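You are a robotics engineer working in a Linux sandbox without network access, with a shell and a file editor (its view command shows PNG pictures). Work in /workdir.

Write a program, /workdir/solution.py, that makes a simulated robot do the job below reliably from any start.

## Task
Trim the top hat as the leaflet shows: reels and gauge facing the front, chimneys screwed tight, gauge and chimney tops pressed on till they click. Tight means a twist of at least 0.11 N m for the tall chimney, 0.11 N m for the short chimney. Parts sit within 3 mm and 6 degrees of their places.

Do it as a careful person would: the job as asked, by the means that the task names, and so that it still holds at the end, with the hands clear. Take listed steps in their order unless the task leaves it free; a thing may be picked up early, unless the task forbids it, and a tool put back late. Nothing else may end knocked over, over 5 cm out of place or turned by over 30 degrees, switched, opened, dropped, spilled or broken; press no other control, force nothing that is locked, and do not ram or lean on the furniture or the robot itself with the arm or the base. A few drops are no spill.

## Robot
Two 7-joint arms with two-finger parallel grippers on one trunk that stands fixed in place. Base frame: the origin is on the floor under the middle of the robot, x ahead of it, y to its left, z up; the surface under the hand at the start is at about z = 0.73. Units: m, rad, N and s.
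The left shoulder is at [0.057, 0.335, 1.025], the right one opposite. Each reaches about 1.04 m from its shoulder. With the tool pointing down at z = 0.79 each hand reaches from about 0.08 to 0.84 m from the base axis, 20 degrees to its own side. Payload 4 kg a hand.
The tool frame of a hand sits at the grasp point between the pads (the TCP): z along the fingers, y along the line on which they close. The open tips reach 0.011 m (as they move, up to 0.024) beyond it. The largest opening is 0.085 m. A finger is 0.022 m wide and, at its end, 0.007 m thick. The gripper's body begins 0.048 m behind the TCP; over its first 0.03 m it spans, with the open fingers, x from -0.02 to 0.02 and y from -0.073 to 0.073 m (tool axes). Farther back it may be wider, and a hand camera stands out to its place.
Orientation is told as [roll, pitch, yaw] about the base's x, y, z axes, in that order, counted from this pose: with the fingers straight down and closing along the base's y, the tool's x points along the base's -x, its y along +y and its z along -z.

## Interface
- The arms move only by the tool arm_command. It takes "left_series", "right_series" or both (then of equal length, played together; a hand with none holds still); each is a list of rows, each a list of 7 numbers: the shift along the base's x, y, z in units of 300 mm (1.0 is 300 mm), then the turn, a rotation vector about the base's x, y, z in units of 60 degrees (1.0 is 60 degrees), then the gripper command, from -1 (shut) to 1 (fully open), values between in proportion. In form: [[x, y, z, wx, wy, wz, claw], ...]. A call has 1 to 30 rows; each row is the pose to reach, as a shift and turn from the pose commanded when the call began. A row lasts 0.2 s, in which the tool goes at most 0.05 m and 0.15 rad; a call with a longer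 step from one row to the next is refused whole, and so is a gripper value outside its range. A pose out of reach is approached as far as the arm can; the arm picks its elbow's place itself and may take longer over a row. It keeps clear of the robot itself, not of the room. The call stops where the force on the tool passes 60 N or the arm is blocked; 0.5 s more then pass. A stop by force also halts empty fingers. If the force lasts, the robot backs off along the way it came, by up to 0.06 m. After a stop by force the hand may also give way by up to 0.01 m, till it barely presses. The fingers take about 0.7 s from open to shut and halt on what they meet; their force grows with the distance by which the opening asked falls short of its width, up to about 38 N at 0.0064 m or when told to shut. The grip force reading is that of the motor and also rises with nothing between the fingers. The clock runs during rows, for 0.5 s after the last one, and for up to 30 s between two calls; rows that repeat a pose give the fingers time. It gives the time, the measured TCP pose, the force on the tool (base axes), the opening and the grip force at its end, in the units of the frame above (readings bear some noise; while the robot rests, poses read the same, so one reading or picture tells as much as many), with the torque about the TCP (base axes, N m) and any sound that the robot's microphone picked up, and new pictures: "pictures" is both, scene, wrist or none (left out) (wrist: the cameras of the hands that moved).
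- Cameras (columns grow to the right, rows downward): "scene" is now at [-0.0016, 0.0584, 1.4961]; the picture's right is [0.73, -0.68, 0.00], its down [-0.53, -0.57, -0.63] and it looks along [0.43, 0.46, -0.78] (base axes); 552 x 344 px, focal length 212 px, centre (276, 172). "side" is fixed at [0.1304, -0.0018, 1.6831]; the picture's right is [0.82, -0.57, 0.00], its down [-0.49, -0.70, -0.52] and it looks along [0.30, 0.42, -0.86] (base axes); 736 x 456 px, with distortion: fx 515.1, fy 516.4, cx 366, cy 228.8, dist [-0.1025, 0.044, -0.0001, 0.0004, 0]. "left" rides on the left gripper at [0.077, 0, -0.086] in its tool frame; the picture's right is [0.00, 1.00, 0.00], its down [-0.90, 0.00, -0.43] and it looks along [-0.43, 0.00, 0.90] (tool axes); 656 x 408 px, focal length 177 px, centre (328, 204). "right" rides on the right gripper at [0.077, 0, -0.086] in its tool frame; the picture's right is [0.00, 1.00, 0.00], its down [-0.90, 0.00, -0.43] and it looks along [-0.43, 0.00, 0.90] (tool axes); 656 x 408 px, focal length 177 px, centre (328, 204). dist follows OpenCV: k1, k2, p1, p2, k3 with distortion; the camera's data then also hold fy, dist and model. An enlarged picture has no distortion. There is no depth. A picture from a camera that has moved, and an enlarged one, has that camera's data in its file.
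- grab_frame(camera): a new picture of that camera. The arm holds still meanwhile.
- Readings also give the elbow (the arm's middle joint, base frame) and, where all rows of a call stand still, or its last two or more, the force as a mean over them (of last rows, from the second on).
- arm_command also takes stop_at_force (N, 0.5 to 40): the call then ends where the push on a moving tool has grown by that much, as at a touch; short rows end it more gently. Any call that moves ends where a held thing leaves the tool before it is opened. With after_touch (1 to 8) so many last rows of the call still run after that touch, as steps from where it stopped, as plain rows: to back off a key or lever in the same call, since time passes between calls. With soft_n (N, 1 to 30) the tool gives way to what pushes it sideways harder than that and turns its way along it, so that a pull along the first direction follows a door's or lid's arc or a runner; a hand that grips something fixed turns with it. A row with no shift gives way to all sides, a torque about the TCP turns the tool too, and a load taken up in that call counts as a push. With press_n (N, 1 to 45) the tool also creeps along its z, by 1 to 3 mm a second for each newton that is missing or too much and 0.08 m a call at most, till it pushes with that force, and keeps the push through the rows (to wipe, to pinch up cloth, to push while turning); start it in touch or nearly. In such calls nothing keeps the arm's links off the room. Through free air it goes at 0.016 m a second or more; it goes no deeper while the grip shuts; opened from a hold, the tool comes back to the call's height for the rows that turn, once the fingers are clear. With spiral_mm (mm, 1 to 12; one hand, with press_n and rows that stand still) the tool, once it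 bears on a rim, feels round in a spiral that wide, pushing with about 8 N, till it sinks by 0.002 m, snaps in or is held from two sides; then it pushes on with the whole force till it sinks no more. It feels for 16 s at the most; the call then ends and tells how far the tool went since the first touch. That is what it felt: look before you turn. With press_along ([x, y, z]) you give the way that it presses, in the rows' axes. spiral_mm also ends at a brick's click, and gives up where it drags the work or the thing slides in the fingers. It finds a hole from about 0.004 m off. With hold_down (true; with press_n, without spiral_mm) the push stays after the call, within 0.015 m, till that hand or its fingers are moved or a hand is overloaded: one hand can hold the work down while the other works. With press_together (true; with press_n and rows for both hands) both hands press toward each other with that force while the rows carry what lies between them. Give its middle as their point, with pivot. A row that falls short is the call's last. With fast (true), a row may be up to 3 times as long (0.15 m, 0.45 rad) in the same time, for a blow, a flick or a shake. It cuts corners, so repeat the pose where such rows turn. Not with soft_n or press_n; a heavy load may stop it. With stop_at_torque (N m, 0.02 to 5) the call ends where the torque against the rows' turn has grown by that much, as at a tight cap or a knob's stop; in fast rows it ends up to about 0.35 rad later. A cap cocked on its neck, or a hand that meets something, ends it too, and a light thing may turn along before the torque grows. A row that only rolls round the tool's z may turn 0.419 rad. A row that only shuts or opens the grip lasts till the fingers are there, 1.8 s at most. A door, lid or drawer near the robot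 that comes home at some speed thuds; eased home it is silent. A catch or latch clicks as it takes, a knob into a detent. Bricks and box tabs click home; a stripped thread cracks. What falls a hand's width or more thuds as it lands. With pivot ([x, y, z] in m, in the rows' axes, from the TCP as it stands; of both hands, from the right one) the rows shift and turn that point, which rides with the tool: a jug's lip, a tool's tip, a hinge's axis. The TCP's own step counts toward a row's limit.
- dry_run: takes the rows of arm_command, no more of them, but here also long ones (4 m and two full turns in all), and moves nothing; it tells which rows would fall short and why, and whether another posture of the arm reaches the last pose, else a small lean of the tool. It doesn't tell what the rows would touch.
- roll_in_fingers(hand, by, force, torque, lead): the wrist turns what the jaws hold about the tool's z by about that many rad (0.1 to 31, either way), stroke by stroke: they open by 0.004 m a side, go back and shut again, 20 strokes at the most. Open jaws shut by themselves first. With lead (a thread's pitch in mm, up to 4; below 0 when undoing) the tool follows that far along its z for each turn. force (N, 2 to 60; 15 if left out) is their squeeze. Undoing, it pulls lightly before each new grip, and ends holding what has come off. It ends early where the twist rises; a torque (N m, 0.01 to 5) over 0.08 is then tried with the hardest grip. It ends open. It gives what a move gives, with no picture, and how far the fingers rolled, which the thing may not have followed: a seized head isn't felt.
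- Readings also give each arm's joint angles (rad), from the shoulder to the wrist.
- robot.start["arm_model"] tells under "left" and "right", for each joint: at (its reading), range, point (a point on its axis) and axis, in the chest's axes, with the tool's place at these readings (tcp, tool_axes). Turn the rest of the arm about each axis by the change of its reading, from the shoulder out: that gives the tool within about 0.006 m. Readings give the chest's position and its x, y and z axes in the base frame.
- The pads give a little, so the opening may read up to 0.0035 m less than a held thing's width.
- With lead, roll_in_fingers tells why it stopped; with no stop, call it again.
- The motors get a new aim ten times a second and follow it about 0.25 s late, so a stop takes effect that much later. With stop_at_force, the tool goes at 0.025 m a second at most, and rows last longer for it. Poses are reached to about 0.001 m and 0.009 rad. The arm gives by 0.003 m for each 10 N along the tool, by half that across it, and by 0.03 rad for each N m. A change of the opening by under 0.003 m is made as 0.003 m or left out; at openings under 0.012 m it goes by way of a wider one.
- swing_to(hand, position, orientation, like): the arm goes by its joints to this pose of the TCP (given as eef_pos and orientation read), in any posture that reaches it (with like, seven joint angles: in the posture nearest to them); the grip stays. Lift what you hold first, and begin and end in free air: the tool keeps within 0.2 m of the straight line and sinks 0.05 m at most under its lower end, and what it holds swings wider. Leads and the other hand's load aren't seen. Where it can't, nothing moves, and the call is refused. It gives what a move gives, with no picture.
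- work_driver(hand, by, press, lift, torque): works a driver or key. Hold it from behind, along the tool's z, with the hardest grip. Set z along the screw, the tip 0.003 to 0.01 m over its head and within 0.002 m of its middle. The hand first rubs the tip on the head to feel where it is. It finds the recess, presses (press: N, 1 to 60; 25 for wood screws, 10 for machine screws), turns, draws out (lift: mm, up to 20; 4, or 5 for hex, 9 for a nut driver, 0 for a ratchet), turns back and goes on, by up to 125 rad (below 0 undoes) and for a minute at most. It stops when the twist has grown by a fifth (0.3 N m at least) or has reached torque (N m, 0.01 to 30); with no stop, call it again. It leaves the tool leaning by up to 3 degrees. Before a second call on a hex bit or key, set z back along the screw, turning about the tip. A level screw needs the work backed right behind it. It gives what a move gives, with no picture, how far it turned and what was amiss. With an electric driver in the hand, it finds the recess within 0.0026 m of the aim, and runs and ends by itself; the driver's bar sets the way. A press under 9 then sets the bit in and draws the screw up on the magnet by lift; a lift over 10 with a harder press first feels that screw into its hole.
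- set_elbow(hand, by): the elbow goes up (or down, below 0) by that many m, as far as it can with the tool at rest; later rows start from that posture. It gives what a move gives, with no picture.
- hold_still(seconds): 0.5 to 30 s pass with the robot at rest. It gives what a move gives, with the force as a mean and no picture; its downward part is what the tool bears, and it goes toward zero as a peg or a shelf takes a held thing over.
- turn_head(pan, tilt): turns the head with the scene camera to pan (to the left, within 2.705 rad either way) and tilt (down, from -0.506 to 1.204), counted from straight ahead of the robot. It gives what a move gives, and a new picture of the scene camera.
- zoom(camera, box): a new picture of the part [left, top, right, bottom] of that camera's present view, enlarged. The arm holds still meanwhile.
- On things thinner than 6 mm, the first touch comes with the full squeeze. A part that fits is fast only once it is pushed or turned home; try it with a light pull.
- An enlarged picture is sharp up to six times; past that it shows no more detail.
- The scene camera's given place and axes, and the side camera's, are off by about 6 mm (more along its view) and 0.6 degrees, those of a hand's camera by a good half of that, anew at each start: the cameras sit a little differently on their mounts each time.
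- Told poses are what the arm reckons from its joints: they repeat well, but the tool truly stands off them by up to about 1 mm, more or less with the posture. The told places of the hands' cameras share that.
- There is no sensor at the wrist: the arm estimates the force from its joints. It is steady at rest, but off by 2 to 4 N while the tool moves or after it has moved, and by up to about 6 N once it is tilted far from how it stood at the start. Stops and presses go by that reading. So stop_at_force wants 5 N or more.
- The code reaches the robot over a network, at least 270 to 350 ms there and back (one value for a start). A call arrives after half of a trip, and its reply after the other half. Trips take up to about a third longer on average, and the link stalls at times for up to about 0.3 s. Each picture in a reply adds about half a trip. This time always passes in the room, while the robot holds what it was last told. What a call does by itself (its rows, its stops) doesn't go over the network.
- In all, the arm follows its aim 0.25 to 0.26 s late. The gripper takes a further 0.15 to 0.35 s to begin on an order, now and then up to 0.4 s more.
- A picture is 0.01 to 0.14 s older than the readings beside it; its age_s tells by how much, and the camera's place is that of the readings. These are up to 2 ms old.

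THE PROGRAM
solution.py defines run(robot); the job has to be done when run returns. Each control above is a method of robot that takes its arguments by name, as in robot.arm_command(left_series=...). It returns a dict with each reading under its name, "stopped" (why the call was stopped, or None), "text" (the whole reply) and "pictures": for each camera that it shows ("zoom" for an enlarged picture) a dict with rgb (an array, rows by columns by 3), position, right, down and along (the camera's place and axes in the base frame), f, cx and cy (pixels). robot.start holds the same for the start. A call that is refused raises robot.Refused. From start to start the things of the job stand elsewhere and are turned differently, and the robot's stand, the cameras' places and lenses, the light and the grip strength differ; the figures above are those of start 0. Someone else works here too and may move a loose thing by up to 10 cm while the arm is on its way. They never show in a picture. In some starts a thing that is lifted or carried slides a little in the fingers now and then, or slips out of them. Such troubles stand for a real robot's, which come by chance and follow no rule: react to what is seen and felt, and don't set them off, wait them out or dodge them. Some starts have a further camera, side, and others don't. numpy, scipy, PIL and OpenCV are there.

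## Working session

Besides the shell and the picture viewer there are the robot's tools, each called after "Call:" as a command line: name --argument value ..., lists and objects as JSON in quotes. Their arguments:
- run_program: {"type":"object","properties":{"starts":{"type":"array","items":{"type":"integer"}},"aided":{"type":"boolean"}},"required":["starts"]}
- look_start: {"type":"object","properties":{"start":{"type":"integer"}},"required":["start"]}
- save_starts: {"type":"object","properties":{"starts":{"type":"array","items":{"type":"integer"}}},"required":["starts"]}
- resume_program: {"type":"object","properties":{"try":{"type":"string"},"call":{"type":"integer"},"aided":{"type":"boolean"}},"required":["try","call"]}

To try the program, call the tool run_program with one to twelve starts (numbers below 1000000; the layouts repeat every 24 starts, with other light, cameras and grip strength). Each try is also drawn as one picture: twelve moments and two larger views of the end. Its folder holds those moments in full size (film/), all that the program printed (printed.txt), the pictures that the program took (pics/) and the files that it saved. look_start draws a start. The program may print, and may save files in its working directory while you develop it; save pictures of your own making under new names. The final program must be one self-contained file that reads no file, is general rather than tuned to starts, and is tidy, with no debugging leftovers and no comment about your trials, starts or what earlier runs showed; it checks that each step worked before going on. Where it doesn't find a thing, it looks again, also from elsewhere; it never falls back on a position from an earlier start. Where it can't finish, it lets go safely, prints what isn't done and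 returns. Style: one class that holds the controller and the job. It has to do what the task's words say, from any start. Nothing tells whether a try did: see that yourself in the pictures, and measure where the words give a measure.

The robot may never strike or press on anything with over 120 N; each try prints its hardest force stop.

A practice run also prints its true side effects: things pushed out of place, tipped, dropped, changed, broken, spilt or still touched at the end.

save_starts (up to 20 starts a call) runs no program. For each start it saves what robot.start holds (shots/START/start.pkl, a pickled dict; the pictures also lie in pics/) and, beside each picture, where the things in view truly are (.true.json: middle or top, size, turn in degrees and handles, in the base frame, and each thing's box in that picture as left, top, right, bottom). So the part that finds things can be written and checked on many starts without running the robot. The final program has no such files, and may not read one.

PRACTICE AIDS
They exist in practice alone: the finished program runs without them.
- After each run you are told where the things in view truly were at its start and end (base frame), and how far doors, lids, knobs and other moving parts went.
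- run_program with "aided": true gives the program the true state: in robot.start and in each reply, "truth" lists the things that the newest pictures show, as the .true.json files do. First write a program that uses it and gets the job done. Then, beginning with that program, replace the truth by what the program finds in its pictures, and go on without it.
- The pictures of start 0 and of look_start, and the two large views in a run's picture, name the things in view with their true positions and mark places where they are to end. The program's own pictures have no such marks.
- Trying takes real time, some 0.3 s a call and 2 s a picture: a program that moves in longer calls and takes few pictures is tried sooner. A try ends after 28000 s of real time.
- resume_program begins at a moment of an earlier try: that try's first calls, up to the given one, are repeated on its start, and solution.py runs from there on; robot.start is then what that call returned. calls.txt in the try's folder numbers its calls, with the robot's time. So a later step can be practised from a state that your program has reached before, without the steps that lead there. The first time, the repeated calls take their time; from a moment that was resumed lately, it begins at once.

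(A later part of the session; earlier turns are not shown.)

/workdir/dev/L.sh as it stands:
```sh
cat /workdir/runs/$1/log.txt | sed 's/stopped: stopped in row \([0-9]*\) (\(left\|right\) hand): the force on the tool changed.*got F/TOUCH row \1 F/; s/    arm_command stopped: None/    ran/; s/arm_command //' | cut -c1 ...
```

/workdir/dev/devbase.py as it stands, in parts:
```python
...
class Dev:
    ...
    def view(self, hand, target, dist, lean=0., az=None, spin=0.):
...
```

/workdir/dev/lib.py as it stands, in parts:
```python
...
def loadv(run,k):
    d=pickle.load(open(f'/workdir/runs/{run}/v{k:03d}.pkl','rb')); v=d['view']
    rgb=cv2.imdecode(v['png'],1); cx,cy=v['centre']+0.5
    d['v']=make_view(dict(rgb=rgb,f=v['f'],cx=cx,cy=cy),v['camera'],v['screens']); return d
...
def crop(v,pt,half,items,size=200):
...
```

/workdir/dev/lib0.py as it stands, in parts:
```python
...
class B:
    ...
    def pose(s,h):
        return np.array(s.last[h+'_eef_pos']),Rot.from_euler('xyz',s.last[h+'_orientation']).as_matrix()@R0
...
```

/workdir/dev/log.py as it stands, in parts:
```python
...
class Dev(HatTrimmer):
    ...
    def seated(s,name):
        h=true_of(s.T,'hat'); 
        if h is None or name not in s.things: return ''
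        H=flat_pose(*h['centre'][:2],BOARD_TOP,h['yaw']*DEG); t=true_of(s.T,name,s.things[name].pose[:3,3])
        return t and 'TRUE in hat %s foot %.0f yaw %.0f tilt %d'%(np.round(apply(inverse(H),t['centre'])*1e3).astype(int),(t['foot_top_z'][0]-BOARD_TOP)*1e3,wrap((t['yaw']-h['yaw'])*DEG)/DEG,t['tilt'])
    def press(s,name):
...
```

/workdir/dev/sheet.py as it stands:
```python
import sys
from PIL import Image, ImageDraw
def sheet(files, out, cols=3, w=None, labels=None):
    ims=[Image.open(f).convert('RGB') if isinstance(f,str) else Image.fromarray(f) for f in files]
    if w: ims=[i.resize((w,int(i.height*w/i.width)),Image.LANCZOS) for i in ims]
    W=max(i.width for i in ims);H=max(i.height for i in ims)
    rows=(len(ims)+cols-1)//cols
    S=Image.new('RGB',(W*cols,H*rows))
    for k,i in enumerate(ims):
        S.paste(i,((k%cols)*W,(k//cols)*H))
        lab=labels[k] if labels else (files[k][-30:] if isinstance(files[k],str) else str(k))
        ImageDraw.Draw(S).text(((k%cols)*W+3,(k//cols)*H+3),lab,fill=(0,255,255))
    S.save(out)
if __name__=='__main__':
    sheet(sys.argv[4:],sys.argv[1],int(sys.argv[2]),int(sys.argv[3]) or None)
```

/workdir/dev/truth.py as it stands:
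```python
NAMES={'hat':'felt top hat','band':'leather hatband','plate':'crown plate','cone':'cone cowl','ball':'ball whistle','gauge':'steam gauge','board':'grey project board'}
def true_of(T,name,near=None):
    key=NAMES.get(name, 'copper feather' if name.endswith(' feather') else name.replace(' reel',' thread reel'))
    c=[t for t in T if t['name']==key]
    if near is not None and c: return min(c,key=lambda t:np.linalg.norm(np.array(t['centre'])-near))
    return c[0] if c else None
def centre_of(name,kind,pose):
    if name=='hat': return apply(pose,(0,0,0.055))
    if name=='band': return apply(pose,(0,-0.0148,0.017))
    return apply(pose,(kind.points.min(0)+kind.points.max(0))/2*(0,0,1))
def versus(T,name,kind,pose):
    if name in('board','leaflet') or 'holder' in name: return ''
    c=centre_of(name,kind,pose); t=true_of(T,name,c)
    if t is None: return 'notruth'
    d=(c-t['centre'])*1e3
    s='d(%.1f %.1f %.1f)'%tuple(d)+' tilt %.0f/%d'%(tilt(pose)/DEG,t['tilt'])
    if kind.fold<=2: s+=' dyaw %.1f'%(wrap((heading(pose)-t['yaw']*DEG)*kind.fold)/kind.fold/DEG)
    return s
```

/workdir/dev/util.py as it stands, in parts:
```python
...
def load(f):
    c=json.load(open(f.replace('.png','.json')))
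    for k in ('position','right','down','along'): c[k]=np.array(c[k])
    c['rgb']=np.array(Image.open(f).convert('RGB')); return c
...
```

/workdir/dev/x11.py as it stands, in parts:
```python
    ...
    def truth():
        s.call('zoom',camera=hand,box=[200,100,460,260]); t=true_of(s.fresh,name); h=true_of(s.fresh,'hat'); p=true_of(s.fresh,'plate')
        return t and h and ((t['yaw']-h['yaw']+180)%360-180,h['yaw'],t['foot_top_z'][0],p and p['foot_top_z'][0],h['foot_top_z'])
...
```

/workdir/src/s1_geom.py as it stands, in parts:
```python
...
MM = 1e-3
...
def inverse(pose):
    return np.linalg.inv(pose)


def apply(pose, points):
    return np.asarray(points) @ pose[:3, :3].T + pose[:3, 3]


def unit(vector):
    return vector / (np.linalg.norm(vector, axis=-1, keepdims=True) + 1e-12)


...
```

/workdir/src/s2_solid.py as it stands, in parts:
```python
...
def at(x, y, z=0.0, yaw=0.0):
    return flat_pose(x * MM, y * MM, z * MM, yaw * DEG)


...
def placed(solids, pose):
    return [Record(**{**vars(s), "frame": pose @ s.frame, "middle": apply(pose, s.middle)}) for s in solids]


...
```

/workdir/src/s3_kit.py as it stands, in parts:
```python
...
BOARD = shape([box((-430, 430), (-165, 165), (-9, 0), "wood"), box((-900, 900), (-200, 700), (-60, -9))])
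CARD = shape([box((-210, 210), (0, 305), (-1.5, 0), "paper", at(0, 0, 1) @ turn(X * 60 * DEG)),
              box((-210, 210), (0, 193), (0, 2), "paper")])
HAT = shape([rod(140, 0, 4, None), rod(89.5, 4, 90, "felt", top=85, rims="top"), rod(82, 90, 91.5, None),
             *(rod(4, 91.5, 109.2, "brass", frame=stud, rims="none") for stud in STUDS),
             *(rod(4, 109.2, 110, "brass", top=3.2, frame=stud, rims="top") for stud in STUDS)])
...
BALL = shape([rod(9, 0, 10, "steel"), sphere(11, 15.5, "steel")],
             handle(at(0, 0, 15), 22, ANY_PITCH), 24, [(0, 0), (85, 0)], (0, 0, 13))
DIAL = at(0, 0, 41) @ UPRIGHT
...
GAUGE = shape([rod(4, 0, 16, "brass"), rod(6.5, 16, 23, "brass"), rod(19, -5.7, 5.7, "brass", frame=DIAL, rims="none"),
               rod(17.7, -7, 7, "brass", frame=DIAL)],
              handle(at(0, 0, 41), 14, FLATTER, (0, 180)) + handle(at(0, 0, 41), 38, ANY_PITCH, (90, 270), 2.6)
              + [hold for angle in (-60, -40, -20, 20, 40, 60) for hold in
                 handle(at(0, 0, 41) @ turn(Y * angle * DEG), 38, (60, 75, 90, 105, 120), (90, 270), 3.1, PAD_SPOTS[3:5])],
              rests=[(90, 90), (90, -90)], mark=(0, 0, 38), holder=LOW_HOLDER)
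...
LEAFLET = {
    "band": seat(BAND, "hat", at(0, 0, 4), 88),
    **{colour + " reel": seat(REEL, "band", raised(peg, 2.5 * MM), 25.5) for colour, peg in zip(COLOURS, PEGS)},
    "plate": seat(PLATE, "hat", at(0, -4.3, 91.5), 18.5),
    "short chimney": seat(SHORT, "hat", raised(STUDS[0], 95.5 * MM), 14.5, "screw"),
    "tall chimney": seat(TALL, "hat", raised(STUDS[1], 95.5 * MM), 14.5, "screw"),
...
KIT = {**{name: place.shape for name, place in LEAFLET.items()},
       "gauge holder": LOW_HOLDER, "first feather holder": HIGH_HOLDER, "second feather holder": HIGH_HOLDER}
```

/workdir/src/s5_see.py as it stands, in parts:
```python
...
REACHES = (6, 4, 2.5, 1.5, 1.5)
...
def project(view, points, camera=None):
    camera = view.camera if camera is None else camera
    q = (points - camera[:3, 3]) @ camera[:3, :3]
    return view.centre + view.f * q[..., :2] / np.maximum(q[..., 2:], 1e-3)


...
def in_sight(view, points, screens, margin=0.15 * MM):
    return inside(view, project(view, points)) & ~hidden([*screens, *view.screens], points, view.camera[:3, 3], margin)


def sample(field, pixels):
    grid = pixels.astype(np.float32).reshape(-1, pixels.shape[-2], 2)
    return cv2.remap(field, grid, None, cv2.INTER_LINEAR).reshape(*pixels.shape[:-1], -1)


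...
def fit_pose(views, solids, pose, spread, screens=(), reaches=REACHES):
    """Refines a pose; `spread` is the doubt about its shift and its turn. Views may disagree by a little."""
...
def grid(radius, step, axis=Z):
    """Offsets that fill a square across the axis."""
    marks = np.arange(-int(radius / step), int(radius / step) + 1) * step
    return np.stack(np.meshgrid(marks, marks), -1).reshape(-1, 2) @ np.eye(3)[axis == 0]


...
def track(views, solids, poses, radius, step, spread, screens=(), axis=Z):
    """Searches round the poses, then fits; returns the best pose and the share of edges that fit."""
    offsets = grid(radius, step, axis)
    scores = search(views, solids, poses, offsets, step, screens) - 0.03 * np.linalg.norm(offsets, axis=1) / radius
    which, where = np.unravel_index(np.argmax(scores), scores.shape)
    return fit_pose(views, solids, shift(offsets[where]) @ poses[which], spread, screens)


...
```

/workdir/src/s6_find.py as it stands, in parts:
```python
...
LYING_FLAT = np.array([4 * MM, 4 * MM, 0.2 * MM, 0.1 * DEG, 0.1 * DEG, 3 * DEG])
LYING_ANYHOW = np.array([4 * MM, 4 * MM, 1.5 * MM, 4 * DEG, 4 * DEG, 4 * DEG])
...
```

View /workdir/dev/a.png

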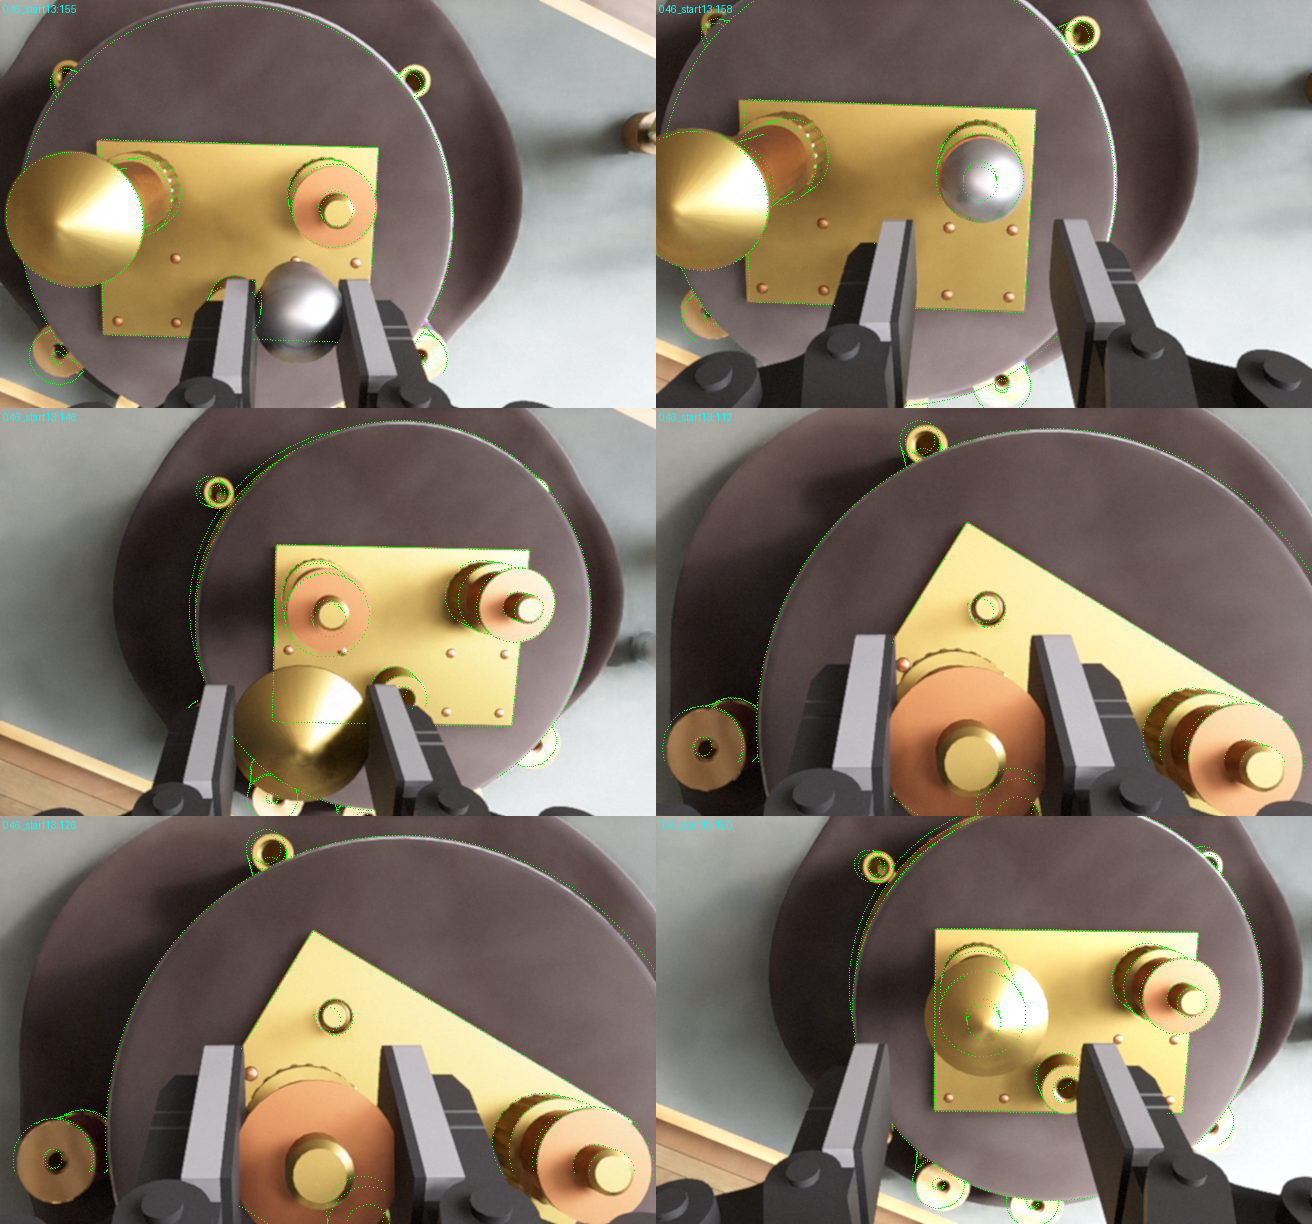

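```bash
cd /workdir; sh dev/L.sh 046_start14 190 | sed -n '/BRING gauge/,$p' | cut -c1-150 | head -70; echo; sh dev/L.sh 046_start15 190 | sed -n '/BRING gauge/,/PRESS gauge/p' | cut -c1-150 | head -50; for r in 12 14 15; do grep -h 'found gauge\|  ok' runs/046_start$r/log.txt | cut -c1-250; done
```

```text
[402|947] BRING gauge
[402|947] PLAN gauge right lean 2/0 w 38.0 (stop) 1.8s
[404|956] swing left [-1.84  0.48 -1.85  1.67  0.46  1.6   0.04] psi 43
[406|961]   locate v110 gauge True 0.57 0.57 0.75 0.53 moved [36.4 34.6  0.5] 77.9 err 
[406|961] BRING gauge
[406|961] PLAN gauge left lean 41/45 w 38.0  0.0s
[409|975]   locate v111 gauge True 0.51 0.42 0.54 0.64 moved [-35.  -33.6   0.3] -75.5 err 
[409|975] BRING gauge
[409|975] PLAN gauge left lean 3/0 w 38.0 (stop) 1.8s
[411|984]   locate v112 gauge True 0.49 0.58 0.76 0.59 moved [-2.6  0.6  0. ] -1.5 err 
[413|988]     ran F [-1.6 -1.8  2. ] ['left hand out of reach, approached as far as the arm can: row 4 (row 4: joint 4 at its end (1 is at the shoulde
[415|992] TROUBLE the fingers didn't get hold of the gauge
[415|992] BRING gauge
[415|992] PLAN gauge right lean 2/0 w 38.0 (stop) 1.1s
[419|1008]   locate v113 gauge True 0.59 0.42 0.51 0.54 moved [-0.2  4.   0.9] 0.8 err 
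[422|1014]   grip 38.5
[423|1014]   ref v114  None
[426|1020]   inhand v115  None
[428|1027]     TOUCH row 3 F [-0.8  0.7  0.1] 
[428|1027]   put: above goal [0.2 0.3 3.9]
[430|1030] BRING gauge
[430|1030] PLAN gauge left lean 30/60 w 38.0  0.0s
[433|1038]   locate v116 gauge False 0.08 0.13 moved [0. 0. 0.] 0.0 err 
[435|1042]   locate v117 hat True 0.73 0.73 0.76 moved [-0.4 -0.3  0. ] 0.7 err 
[435|1042]   REVIEW False 0.73 0.73 0.76 board [0. 0. 0.]
[436|1048] TROUBLE the gauge isn't where it was
[436|1048] BRING gauge
[442|1056] round 118 120 left [260. -80.] ['gauge']
[446|1079] close 121 122 left [319. -64.] ['gauge']
[446|1079]   found gauge  0.60
[446|1079]   ok missing []
[446|1079] BRING gauge
[446|1079] PLAN gauge left lean 29/60 w 38.0  0.0s
[448|1089]   locate v123 gauge True 0.62 0.65 0.66 0.68 moved [2.1 0.6 0.7] 0.5 err 
[451|1096]   grip 38.0
[452|1096]   ref v124  None
[455|1105]   inhand v125  None
[456|1105]   locate v126 plate True 0.67 0.67 0.66 moved [1. 2. 0.] -0.1 err 
[458|1113]   put: above goal [ 0.2 -0.2  0.1]
[461|1116]   locate v127 plate True 0.63 0.63 0.81 moved [0.5 0.7 0. ] -0.2 err 
[461|1116]   seating v127 gauge True 0.50 0.45 0.57 
[461|1116] PRESS gauge
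[463|1124] TROUBLE the robot refused swing_to: it found no way there; nothing moved
[463|1124]   pressed lean 0 False
[463|1124] PRESS gauge
[464|1124] TROUBLE the robot refused swing_to: it found no way there; nothing moved
[464|1124]   pressed lean 0 False
[464|1124] PRESS gauge
[465|1124] TROUBLE the robot refused swing_to: it found no way there; nothing moved
[465|1124]   pressed lean 0 False
[465|1124] TROUBLE the robot refused swing_to: it found no way there; nothing moved
[466|1124] TROUBLE the robot refused swing_to: it found no way there; nothing moved

[455|995] BRING gauge
[455|995] PLAN gauge right lean 29/60 w 38.0 (stop) 1.1s
[457|1004] swing left [-1.84  0.48 -1.84  1.67  0.45  1.61  0.05] psi 43
[459|1008]   locate v119 gauge True 0.68 0.64 0.73 0.67 moved [-0.7  1.1 -0.1] -0.7 err 
[462|1014]   grip 37.9
[463|1014]   ref v120  None
[467|1025]   inhand v121  None
[468|1025]   locate v122 gauge holder True 0.83 0.83 moved [-2.3 -0.1  0. ] 0.0 err 
[470|1033]     TOUCH row 5 F [-3.   1.3  3.2] 
[473|1036]   inhand v123  None
[474|1036]   locate v124 gauge holder True 0.81 0.81 moved [ 0.5 -0.4  0. ] 0.0 err 
[476|1044]     TOUCH row 5 F [-0.2  1.8  2.3] 
[478|1045]   inhand v125  None
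[480|1052]     TOUCH row 5 F [-2.1  0.3  2.6] 
[482|1053]   inhand v126  None
[484|1059]   put: above goal [-1.1  1.3  0.7]
[486|1062] BRING gauge
[486|1062] PLAN gauge right lean 0/0 w 14.0 (stop) 0.9s
[489|1070]   locate v127 gauge True 0.66 0.64 0.67 moved [ 1.1 -2.6  0. ] -0.1 err 
[492|1076]   grip 14.0
[493|1076]   ref v128  None
[496|1082]   inhand v129  None
[497|1082]   locate v130 gauge holder True 0.86 0.86 moved [0.9 1.2 0. ] -0.0 err 
[499|1088]   put: above goal [-0.1 -0.1 -0. ]
[501|1092] BRING gauge
[501|1092] PLAN gauge right lean 20/20 w 14.0  0.2s
[504|1099]   locate v131 gauge True 0.67 0.68 0.63 moved [-1.6  2.3  0. ] 0.0 err 
[507|1105]   grip 14.0
[508|1105]   ref v132  None
[511|1114]   inhand v133  None
[512|1114]   locate v134 plate True 0.61 0.60 0.84 moved [ 2.5 -1.3  0. ] 0.3 err 
[514|1122]   put: above goal [-0.2  0.4  0.1]
[517|1125]   locate v135 plate True 0.59 0.59 0.88 moved [0.6 0.4 0. ] -0.3 err 
[517|1125]   seating v135 gauge True 0.73 0.73 0.42 
[517|1125] PRESS gauge
[48|165]   found gauge  0.53
[48|165]   ok missing []
[54|201]   found gauge  0.59
[54|201]   ok missing []
[446|1079]   found gauge  0.60
[446|1079]   ok missing []
[54|173]   found gauge  0.58
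[54|173]   ok missing []
```

```bash
cd /workdir; echo PUT; for n in ball cone gauge; do echo $n; for f in runs/0[34]*/log.txt; do grep -B6 "seating v[0-9]* $n" $f | grep -a 'put:\|seating' | sed 's/.*above goal//; s/.*seating v[0-9]* //; s/TRUE in hat//' | tr '\n' ' '; echo; done | grep . | cut -c1-200; done
```

```text
PUT
ball
 [-0.1  0.1 -0. ] ball True 0.80 0.80 0.60  [ 34  17 145] foot 132 yaw -3 tilt 0 
 [ 0.5  0.3 -0.1] ball True 0.76 0.76 0.46  [ 34  16 145] foot 132 yaw 71 tilt 0 
 [-1.4 -0.5 -0. ] ball True 0.83 0.84 0.59  [ 35  16 145] foot 132 yaw -60 tilt 0 
 [ 0.4 -0.   0. ] ball True 0.72 0.72 0.60  [ 34  16 145] foot 132 yaw 67 tilt 0 
 [ 0.4  0.3 -0.1] ball True 0.75 0.75 0.42  [ 34  17 145] foot 132 yaw 70 tilt 0 
 [-5.2  1.  -0.4] ball True 0.73 0.74 0.60  [ 34  16 146] foot 133 yaw 33 tilt 0 
 [-2.9  1.  -3.3] ball True 0.85 0.88 0.58  [ 33  16 145] foot 132 yaw -137 tilt 0 
 [ 0.4  0.4 -0.4] ball True 0.79 0.79 0.59  [ 35  16 145] foot 132 yaw -101 tilt 0 
 [-0.2 -0.2  0. ] ball True 0.78 0.78 0.51  [ 34  15 145] foot 132 yaw 55 tilt 0 
 [-0.2  0.2 -0.2] ball True 0.71 0.72 0.45  [ 34  16 144] foot 131 yaw -26 tilt 0 
 [ 0.3  0.5 -0.3] ball True 0.82 0.83 0.63  [ 34  16 145] foot 132 yaw 81 tilt 0 
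 [ 0.3  0.5 -0.8] ball True 0.85 0.85 0.63  [ 33  16 144] foot 131 yaw 29 tilt 0 
 [-0.1  0.  -1. ] ball True 0.79 0.79 0.35  [ 34  17 144] foot 131 yaw -3 tilt 0 
 [ 0.7 -0.6  2.4] ball True 0.12 0.68 0.67  
 [-0.3  0.1  0.1] ball True 0.89 0.89 0.63  
 [-0.7 -0.1  0.2] ball True 0.96 0.96 0.63  
cone
 [0.4 0.1 0.2] cone True 0.55 0.56 0.46  [-33  16 166] foot 154 yaw -167 tilt 0 
 [-0.4 -0.1 -2.4] cone True 0.79 0.79 0.44  [-35  16 166] foot 154 yaw -92 tilt 0 
 [-0.  -0.   0.5] cone True 0.62 0.62 0.50  [-34  17 166] foot 154 yaw 136 tilt 0 
 [-0.4 -0.4  0.1] cone True 0.79 0.79 0.48  [-34  17 166] foot 154 yaw -35 tilt 0 
 [-0.1 -0.2 -0.3] cone True 0.75 0.75 0.50  [-34  16 166] foot 154 yaw -93 tilt 0 
 [0.1 1.1 0.4] cone True 0.82 0.82 0.53  [-34  16 166] foot 154 yaw 135 tilt 0 
 [-0.  -0.3  0.5] cone True 0.72 0.72 0.48  [-34  16 166] foot 154 yaw 123 tilt 0 
 [-0.   0.4  0.4] cone True 0.86 0.86 0.47  [-34  16 166] foot 154 yaw 166 tilt 0 
 [-0.3 -0.   0.3] cone True 0.81 0.81 0.50  [-34  16 166] foot 154 yaw -95 tilt 0 
 [-0.  -0.1 -0.2] cone True 0.86 0.86 0.48  [-35  17 165] foot 153 yaw 83 tilt 0 
 [ 0.2  0.4 -0.4] cone True 0.74 0.74 0.43  [-34  17 166] foot 154 yaw 20 tilt 0 
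 [-0.3  0.2  0.2] cone True 0.84 0.84 0.50  [-34  15 165] foot 153 yaw 148 tilt 0 
 [-1.4 -0.2 -1.3] cone True 0.83 0.83 0.38  [-34  15 164] foot 152 yaw 13 tilt 0 
 [-0.6 -0.8 -0.8] cone True 0.85 0.85 0.44  [-34  16 164] foot 152 yaw 73 tilt 0 
 [ 1.3 -1.1  0. ] cone True 0.71 0.71 0.44  
 [-0.  -0.4 -0.2] cone True 0.93 0.93 0.54  
 [-0.3 -0.8 -0. ] cone True 0.85 0.85 0.52  
gauge
 [ 0.2 -0.1  0.1] gauge True 0.72 0.72 0.48  [ -1 -26 126] foot 96 yaw 0 tilt 0 
 [-0.1  0.2  1.8] gauge False 0.08 0.13 0.19  [  8 -14 117] foot 89 yaw 9 tilt 122 gauge False 0.18 0.22 0.18  [  9 -13 116] foot 89 yaw 11 tilt 120 gauge False 0.18 0.28 0.19  [  9 -13 116] foot 89 y
 [ 0.7 -0.5  0.1] gauge True 0.72 0.72 0.43  [  0 -26 126] foot 96 yaw -1 tilt 0 
 [ 1.  -1.1  0.5] gauge True 0.63 0.63 0.43  [  2 -25 126] foot 96 yaw 1 tilt 0 
 [ 0.1 -0.3  0.1] gauge True 0.57 0.65 0.41  [  0 -26 126] foot 96 yaw 1 tilt 0 
 [-0.1 -0.7 -0.7] gauge True 0.53 0.53 0.32  [ -2 -26 126] foot 96 yaw 1 tilt 0 
 [0.4 0.3 0. ] gauge True 0.60 0.60 0.41  [  1 -27 126] foot 96 yaw 0 tilt 0 
 [-0.5  0.1 -1.1] gauge True 0.57 0.57 0.38  [  0 -26 125] foot 95 yaw 1 tilt 0 
 [ 0.7 -0.2 -0.1] gauge True 0.62 0.62 0.43  [  0 -27 126] foot 96 yaw 2 tilt 0 
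 [ 0.  -0.3 -0.5] gauge True 0.83 0.83 0.49  [ -1 -25 125] foot 95 yaw -1 tilt 0 
 [-0.5 -0.6 -1.2] gauge True 0.68 0.68 0.39  [  0 -26 124] foot 94 yaw 1 tilt 0 
 [ 0.2 -0.2  0.1] gauge True 0.50 0.45 0.57  
 [-0.2  0.4  0.1] gauge True 0.73 0.73 0.42  
```

```bash
cd /workdir; cat > dev/c52.py <<'EOF'
exec(open('/workdir/dev/lib.py').read()); exec(open('/workdir/dev/truth.py').read())
KINDS={**KIT,'hat':HAT,'board':BOARD,'leaflet':CARD}
ims=[];lab=[]
name=sys.argv[1]; half=float(sys.argv[2])*MM
for a in sys.argv[3:]:
    run,k=a.split(':'); d=loadv(run,int(k)); v=d['v']; kind=KINDS[name]
    if d['held'] and d['held']['name']==name: P=d['tool']@d['held']['pose']
    elif name in d['things']: P=d['things'][name][0]
    else: P=loadv(run,int(k)+2)['things'][name][0]
    ims.append(crop(v,apply(P,kind.mark),half,[(kind.solids,P)],300)); lab.append(a[4:]+' face z %.1f'%-P[2,1])
sheet(ims,'dev/a.png',4,None,lab)
EOF
OMP_NUM_THREADS=1 python3 dev/c52.py gauge 50 $(for k in 110 111 112 113 114 115 116 122 123 124 125 127; do echo 046_start14:$k; done) $(for k in 119 120 127 135; do echo 046_start15:$k; done)
```

```text
(no output)
```

View /workdir/dev/a.png

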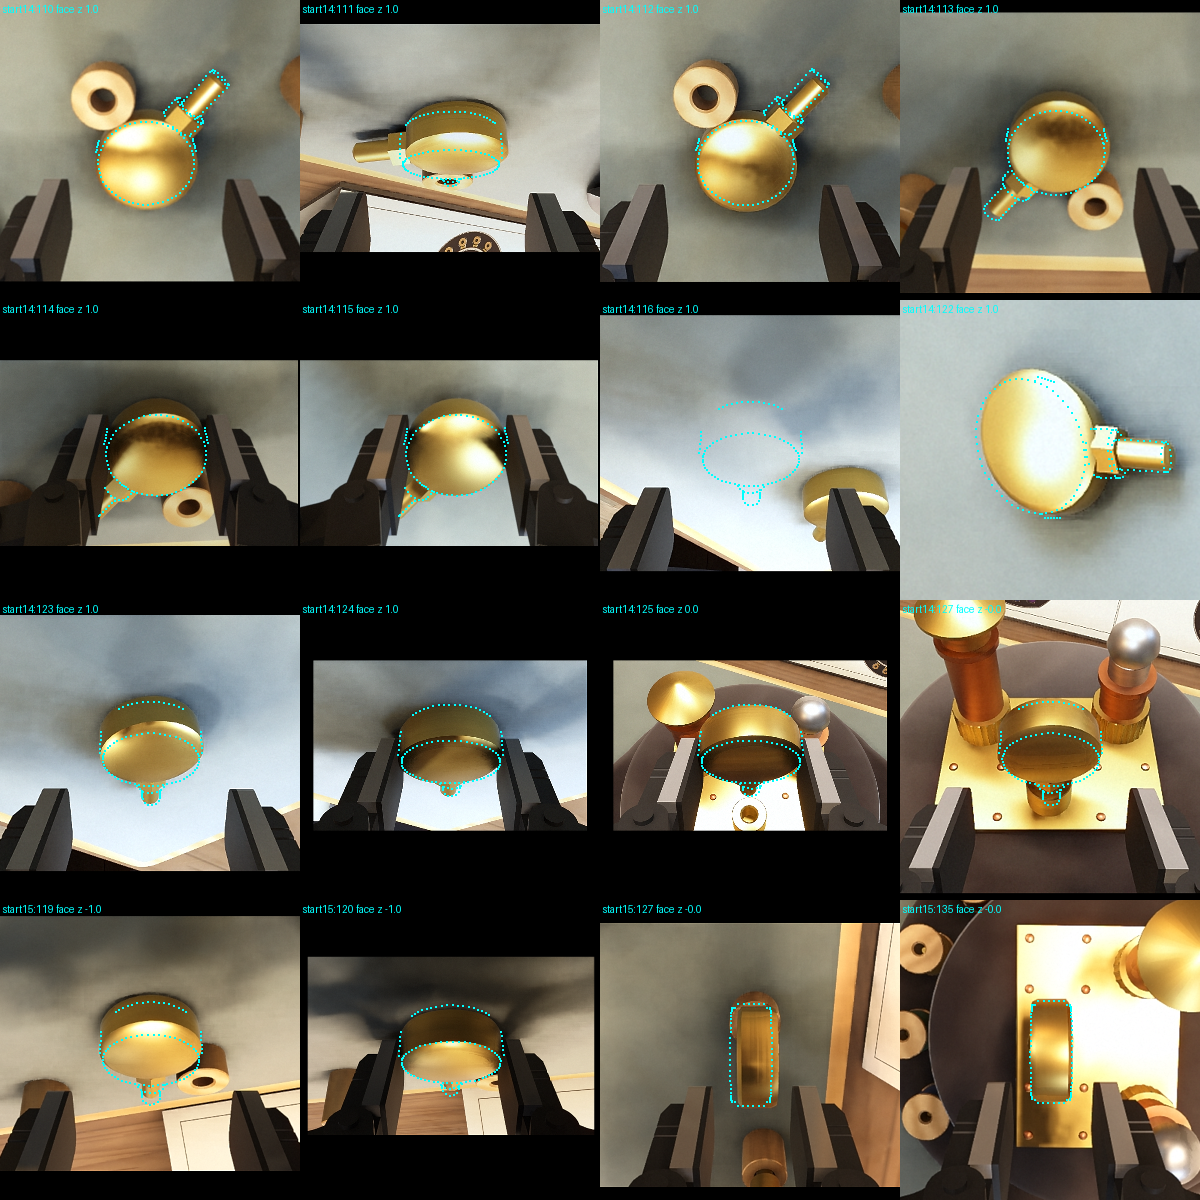

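```bash
cd /workdir; cat > dev/c53.py <<'EOF'
exec(open('/workdir/dev/lib.py').read()); exec(open('/workdir/dev/truth.py').read())
KINDS={**KIT,'hat':HAT,'board':BOARD,'leaflet':CARD}
out=[]
for run in sorted(os.listdir('runs')):
    if int(run[:3])<33: continue
    F=sorted(glob.glob(f'runs/{run}/v*.pkl'))
    if len(F)<25: continue
    raw=[pickle.load(open(f,'rb')) for f in F]
    first=next((d['things']['gauge'][0] for d in raw if 'gauge' in d['things']),None)
    if first is None: continue
    n=0
    for i,d in enumerate(raw):
        by=d['by']
        survey='look_over' in by
        if not survey and not ('gauge' in d['things'] and ('take_hold' in by or 'seating' in by or 'press' in by)): continue
        if d['held']: continue
        P=d['things']['gauge'][0] if 'gauge' in d['things'] else next((e['things']['gauge'][0] for e in raw[i:] if 'gauge' in e['things']),None)
        if P is None: continue
        v=d['view']; c=apply(P,DIAL[:3,3]); q=apply(inverse(v['camera']),c); px=v['centre']+v['f']*q[:2]/q[2]
        cosv=abs(unit(v['camera'][:3,3]-c)@P[:3,1])
        if q[2]<0 or not(40<px[0]<616 and 40<px[1]<368) or cosv<0.2: continue
        if not survey and q[2]>0.22: continue
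        D=loadv(run,int(F[i][-7:-4])); v=D['v']
        scr=[s for nm,(p,e) in d['things'].items() if nm not in('board','gauge') for s in placed(KINDS[nm].solids,p)]
        P2,sh=fit_pose([v],GAUGE.solids,P,LYING_ANYHOW,scr)
        if sh<0.4: continue
        out.append(dict(run=run,k=int(F[i][-7:-4]),pose=P2,scr=scr,cos=cosv,survey=survey)); n+=1
pickle.dump(out,open('dev/dials.pkl','wb')); print(len(out))
ims=[crop(loadv(o['run'],o['k'])['v'],apply(o['pose'],DIAL[:3,3]),0.024,[],100) for o in out]
sheet(ims,'dev/a.png',14,None,['%d %.2f'%(i,o['cos']) for i,o in enumerate(out)])
EOF
time OMP_NUM_THREADS=1 python3 dev/c53.py
```

```text
180
real	0m25.909s
user	0m18.094s
sys	0m1.150s
```

View /workdir/dev/a.png

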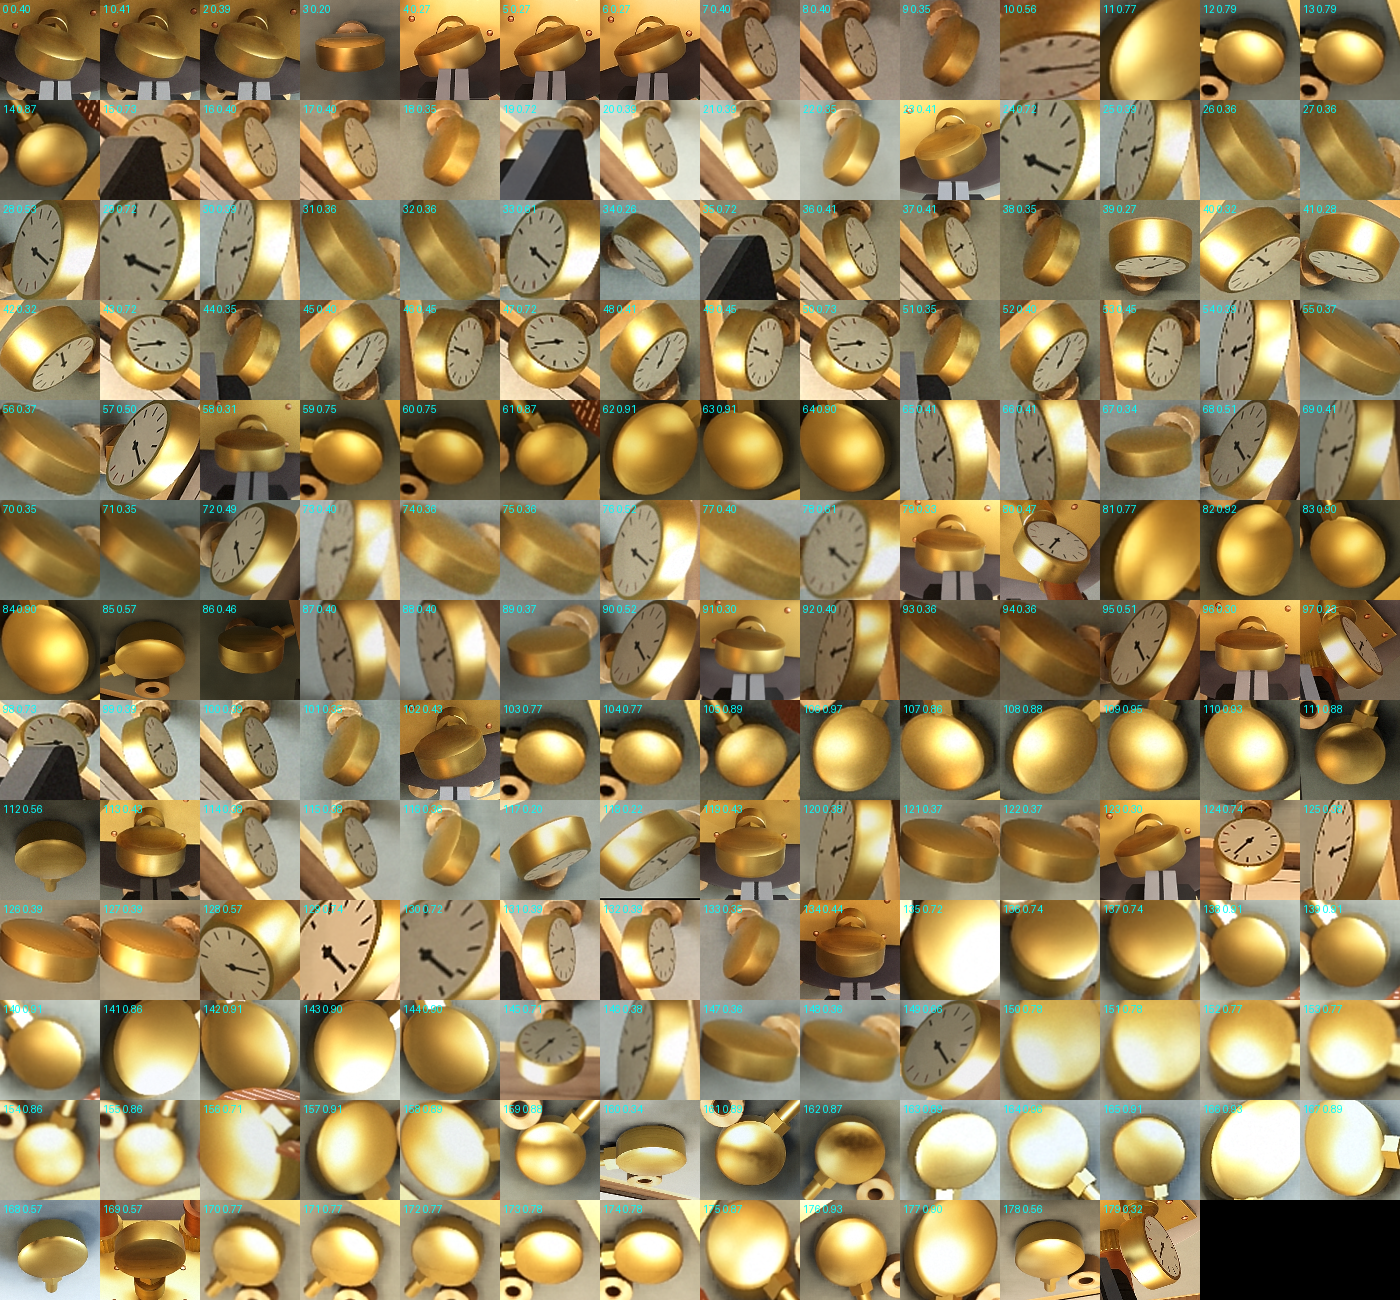

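```bash
cd /workdir; cat > dev/c54.py <<'EOF'
exec(open('/workdir/dev/lib.py').read())
def needle(view, pose, screens):
    disc = apply(pose @ DIAL, grid(9 * MM, 0.5 * MM) + 7 * MM * Z)
    slant = unit(disc[0] - view.camera[:3, 3]) @ pose[:3, 1]
    if slant < 0.25 or not in_sight(view, disc, screens, -1.5 * MM).all():
        return None
    side=int(len(disc)**.5)
    light = np.log(sample(view.rgb, project(view, disc).reshape(side, side, 2)).mean(2) + 20)
    return cv2.morphologyEx(cv2.GaussianBlur(light,(0,0),1), cv2.MORPH_BLACKHAT, np.ones((11, 11)))[4:-4,4:-4].max()
O=pickle.load(open('dev/dials.pkl','rb')); R=[]
for i,o in enumerate(O):
    v=loadv(o['run'],o['k'])['v']
    r=[needle(v,p,o['scr']) for p in (o['pose'],o['pose']@at(0,0,0,180))]
    r=[x for x in r if x is not None]
    if r: R.append((r[0],i,v,o))
R.sort(key=lambda t:t[0])
sheet([crop(v,apply(o['pose'],DIAL[:3,3]),0.024,[],80) for _,_,v,o in R],'dev/a.png',16,None,['%.2f'%r[0] for r in R]); print(len(R))
EOF
time OMP_NUM_THREADS=1 python3 dev/c54.py
```

```text
165
real	0m9.146s
user	0m7.672s
sys	0m1.463s
```

View /workdir/dev/a.png

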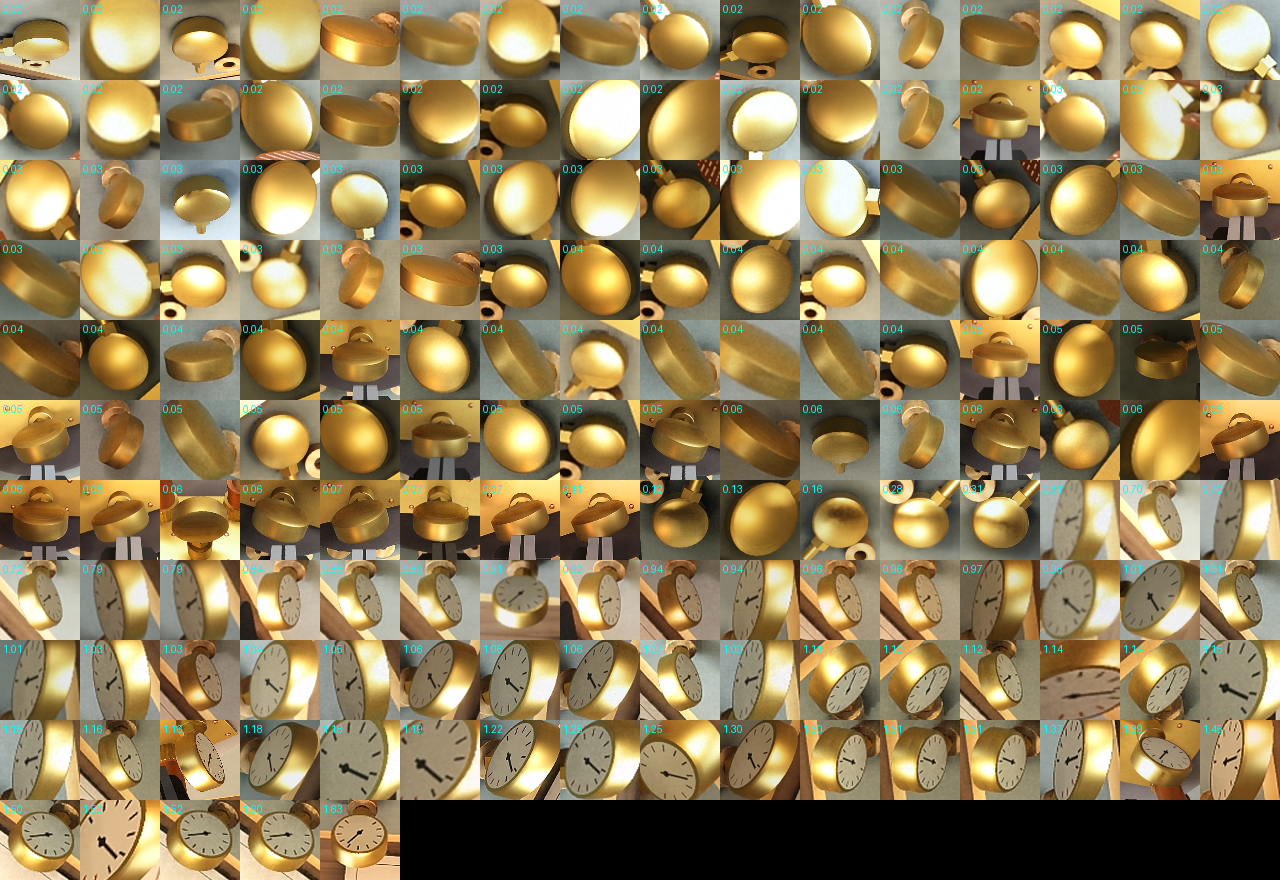

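```bash
cd /workdir; cat > dev/c55.py <<'EOF'
exec(open('/workdir/dev/lib.py').read()); exec(open('/workdir/dev/truth.py').read())
KINDS={**KIT,'hat':HAT,'board':BOARD,'leaflet':CARD}
ims=[];lab=[]
for run in sorted(os.listdir('runs')):
    if int(run[:3])<36: continue
    F=sorted(glob.glob(f'runs/{run}/v*.pkl'))
    raw=[pickle.load(open(f,'rb')) for f in F]
    for i,d in enumerate(raw):
        if d['held'] and d['held']['name']=='ball' and d['held']['imprint'] is None and 'look_in_hand' in d['by']:
            k=int(F[i][-7:-4]); P=d['tool']@d['held']['pose']
            scr=[s for nm,(p,e) in d['things'].items() if nm not in('board','ball') for s in placed(KINDS[nm].solids,p)]
            v0=loadv(run,k-1)['v']; ims.append(crop(v0,apply(d['things']['ball'][0],BALL.mark),0.02,[(BALL.solids,d['things']['ball'][0])],160)); lab.append(run[1:3]+run[9:])
            v=loadv(run,k)['v']
            p0,s0=fit_pose([v],BALL.solids,P,LYING_FLAT/3,scr,REACHES[1:])
            p,s=track([v],BALL.solids,[P],6*MM,0.8*MM,LYING_FLAT/3,scr)
            ims.append(crop(v,apply(P,BALL.mark),0.02,[(BALL.solids,p)],160)); lab.append('%.2f %.2f %s'%(s0,s,np.round((p-P)[:3,3]@d['tool'][:3,:2]*1e3,1)))
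sheet(ims,'dev/a.png',8,None,lab); print(lab[1::2])
EOF
time OMP_NUM_THREADS=1 python3 dev/c55.py
```

```text
['0.54 0.53 [-0.4  0.8]', '0.58 0.59 [-0.6 -0.6]', '0.48 0.48 [-0.4 -0.2]', '0.64 0.61 [-0.9 -0. ]', '0.50 0.53 [ 0.1 -0.8]', '0.47 0.32 [ 0.5 -2.9]', '0.47 0.46 [-0.4  0.3]', '0.66 0.66 [-0.4 -0.1]', '0.50 0.30 [-0.1 -2.6]', '0.49 0.50 [-0.7 -0.1]', '0.36 0.49 [-1.1  0.8]', '0.53 0.52 [-0.3  0.5]', '0.66 0.66 [0.1 0.1]', '0.47 0.45 [0.1 0.6]', '0.46 0.46 [-0.5  1.1]', '0.53 0.53 [-0.2 -0. ]', '0.12 0.56 [3.7 0.4]', '0.43 0.37 [2.6 4.3]', '0.27 0.55 [1.3 0.1]']
real	0m4.970s
user	0m4.388s
sys	0m0.408s
```

View /workdir/dev/a.png

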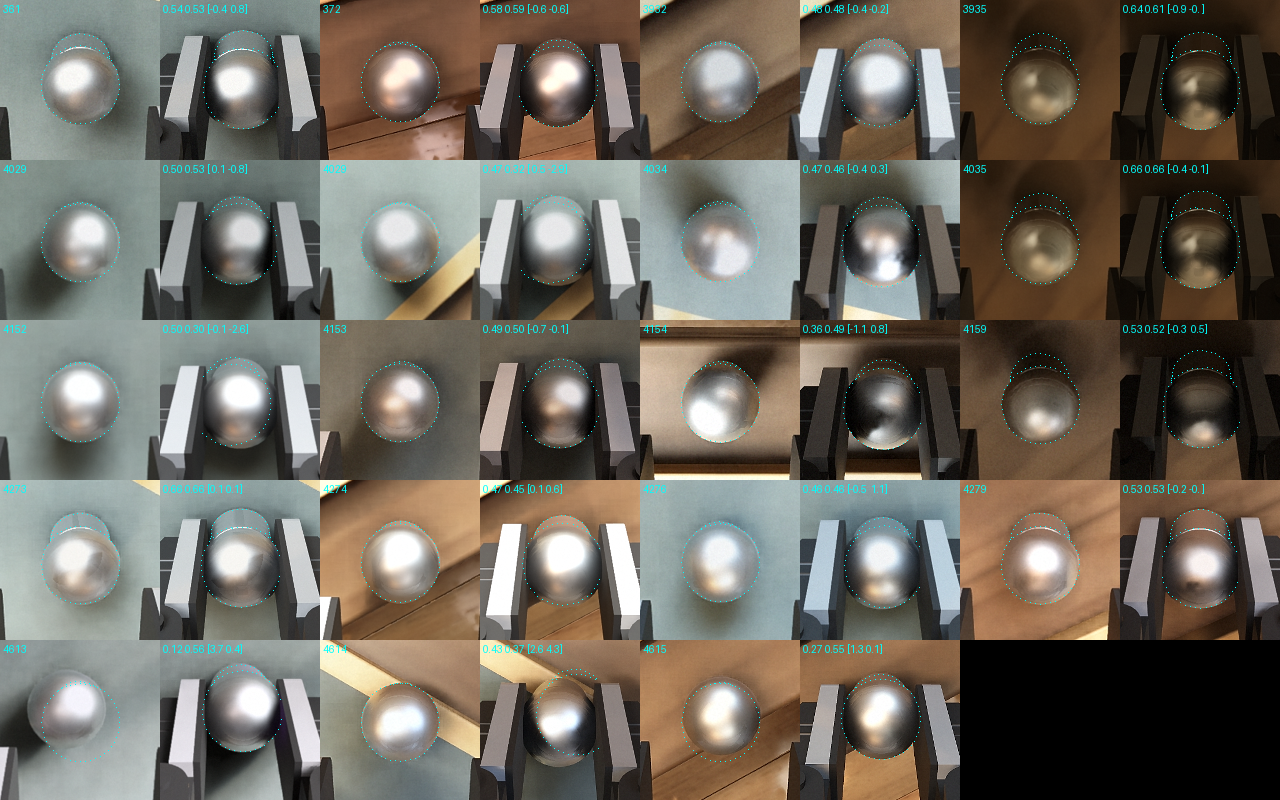

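```bash
cd /workdir; cp -r src src_bak46; cat dev/ed.py; cat > dev/c56.py <<'EOF'
exec(open('/workdir/dev/lib.py').read()); exec(open('/workdir/dev/truth.py').read())
KINDS={**KIT,'hat':HAT,'board':BOARD,'leaflet':CARD}
ims=[];lab=[]
for run in sorted(os.listdir('runs')):
    if int(run[:3])<41: continue
    F=sorted(glob.glob(f'runs/{run}/v*.pkl'))
    raw=[pickle.load(open(f,'rb')) for f in F]; seen=set()
    for i,d in enumerate(raw[:-1]):
        if d['held'] and d['held']['name'].split()[-1] in sys.argv[1:] and d['by'][0]=='take_aim' and d['held']['name'] not in seen:
            name=d['held']['name']; seen.add(name); place=LEAFLET[name]
            k=int(F[i][-7:-4]); v=loadv(run,k)['v']
            T=raw[i+1]['things']; known=T[place.carrier][0]; S=KINDS[place.carrier].solids
            own=[s for s in S if np.linalg.norm((s.frame - place.pose)[:2, 3]) < MM and s.frame[2,3]+s.z[1]>place.pose[2,3]-MM]
            scr=[s for nm,(p,e) in T.items() if nm not in('board',name,place.carrier) for s in placed(KINDS[nm].solids,p)]+placed(KINDS[name].solids,d['tool']@d['held']['pose'])
            pose,share=track([v],own,[known],3*MM,0.5*MM,LYING_FLAT*(0.25,0.25,1,1,1,0.01),scr)
            c=apply(known@place.pose,(0,0,place.entry))
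            for P in (known,pose): ims.append(crop(v,c,0.009 if 'chim' in name else 0.016,[(own,P)],130))
            lab+=[run[1:3]+' '+run[9:]+' '+name[:4],'%.2f %.1f'%(share,np.linalg.norm((pose-known)[:3,3])*1e3)]
sheet(ims,'dev/a.png',10,None,lab)
EOF
time OMP_NUM_THREADS=1 python3 dev/c56.py chimney cone ball
```

```text
import re
def sub(a,b,f='src/s7_job.py'):
    s=open(f).read(); assert s.count(a)==1,(s.count(a),a); open(f,'w').write(s.replace(a,b))
def method(name,new,f='src/s7_job.py'):
    s=open(f).read(); m=re.search(r'^    def %s\(.*?\n\n(?=    def |    # -----|\ndef )'%name,s,re.S|re.M); assert m,name
    open(f,'w').write(s[:m.start()]+(new.strip('\n')+'\n\n' if new else '')+s[m.end():])
def func(name,new,f):
    s=open(f).read()+'\0'; m=re.search(r'^def %s\(.*?(\n\n\n|\n*\0)'%name,s,re.S|re.M); assert m,name
    open(f,'w').write((s[:m.start()]+(new.strip('\n')+'\n\n\n' if new else '')+s[m.end():]).rstrip('\0'))
real	0m5.312s
user	0m5.035s
sys	0m0.270s
```

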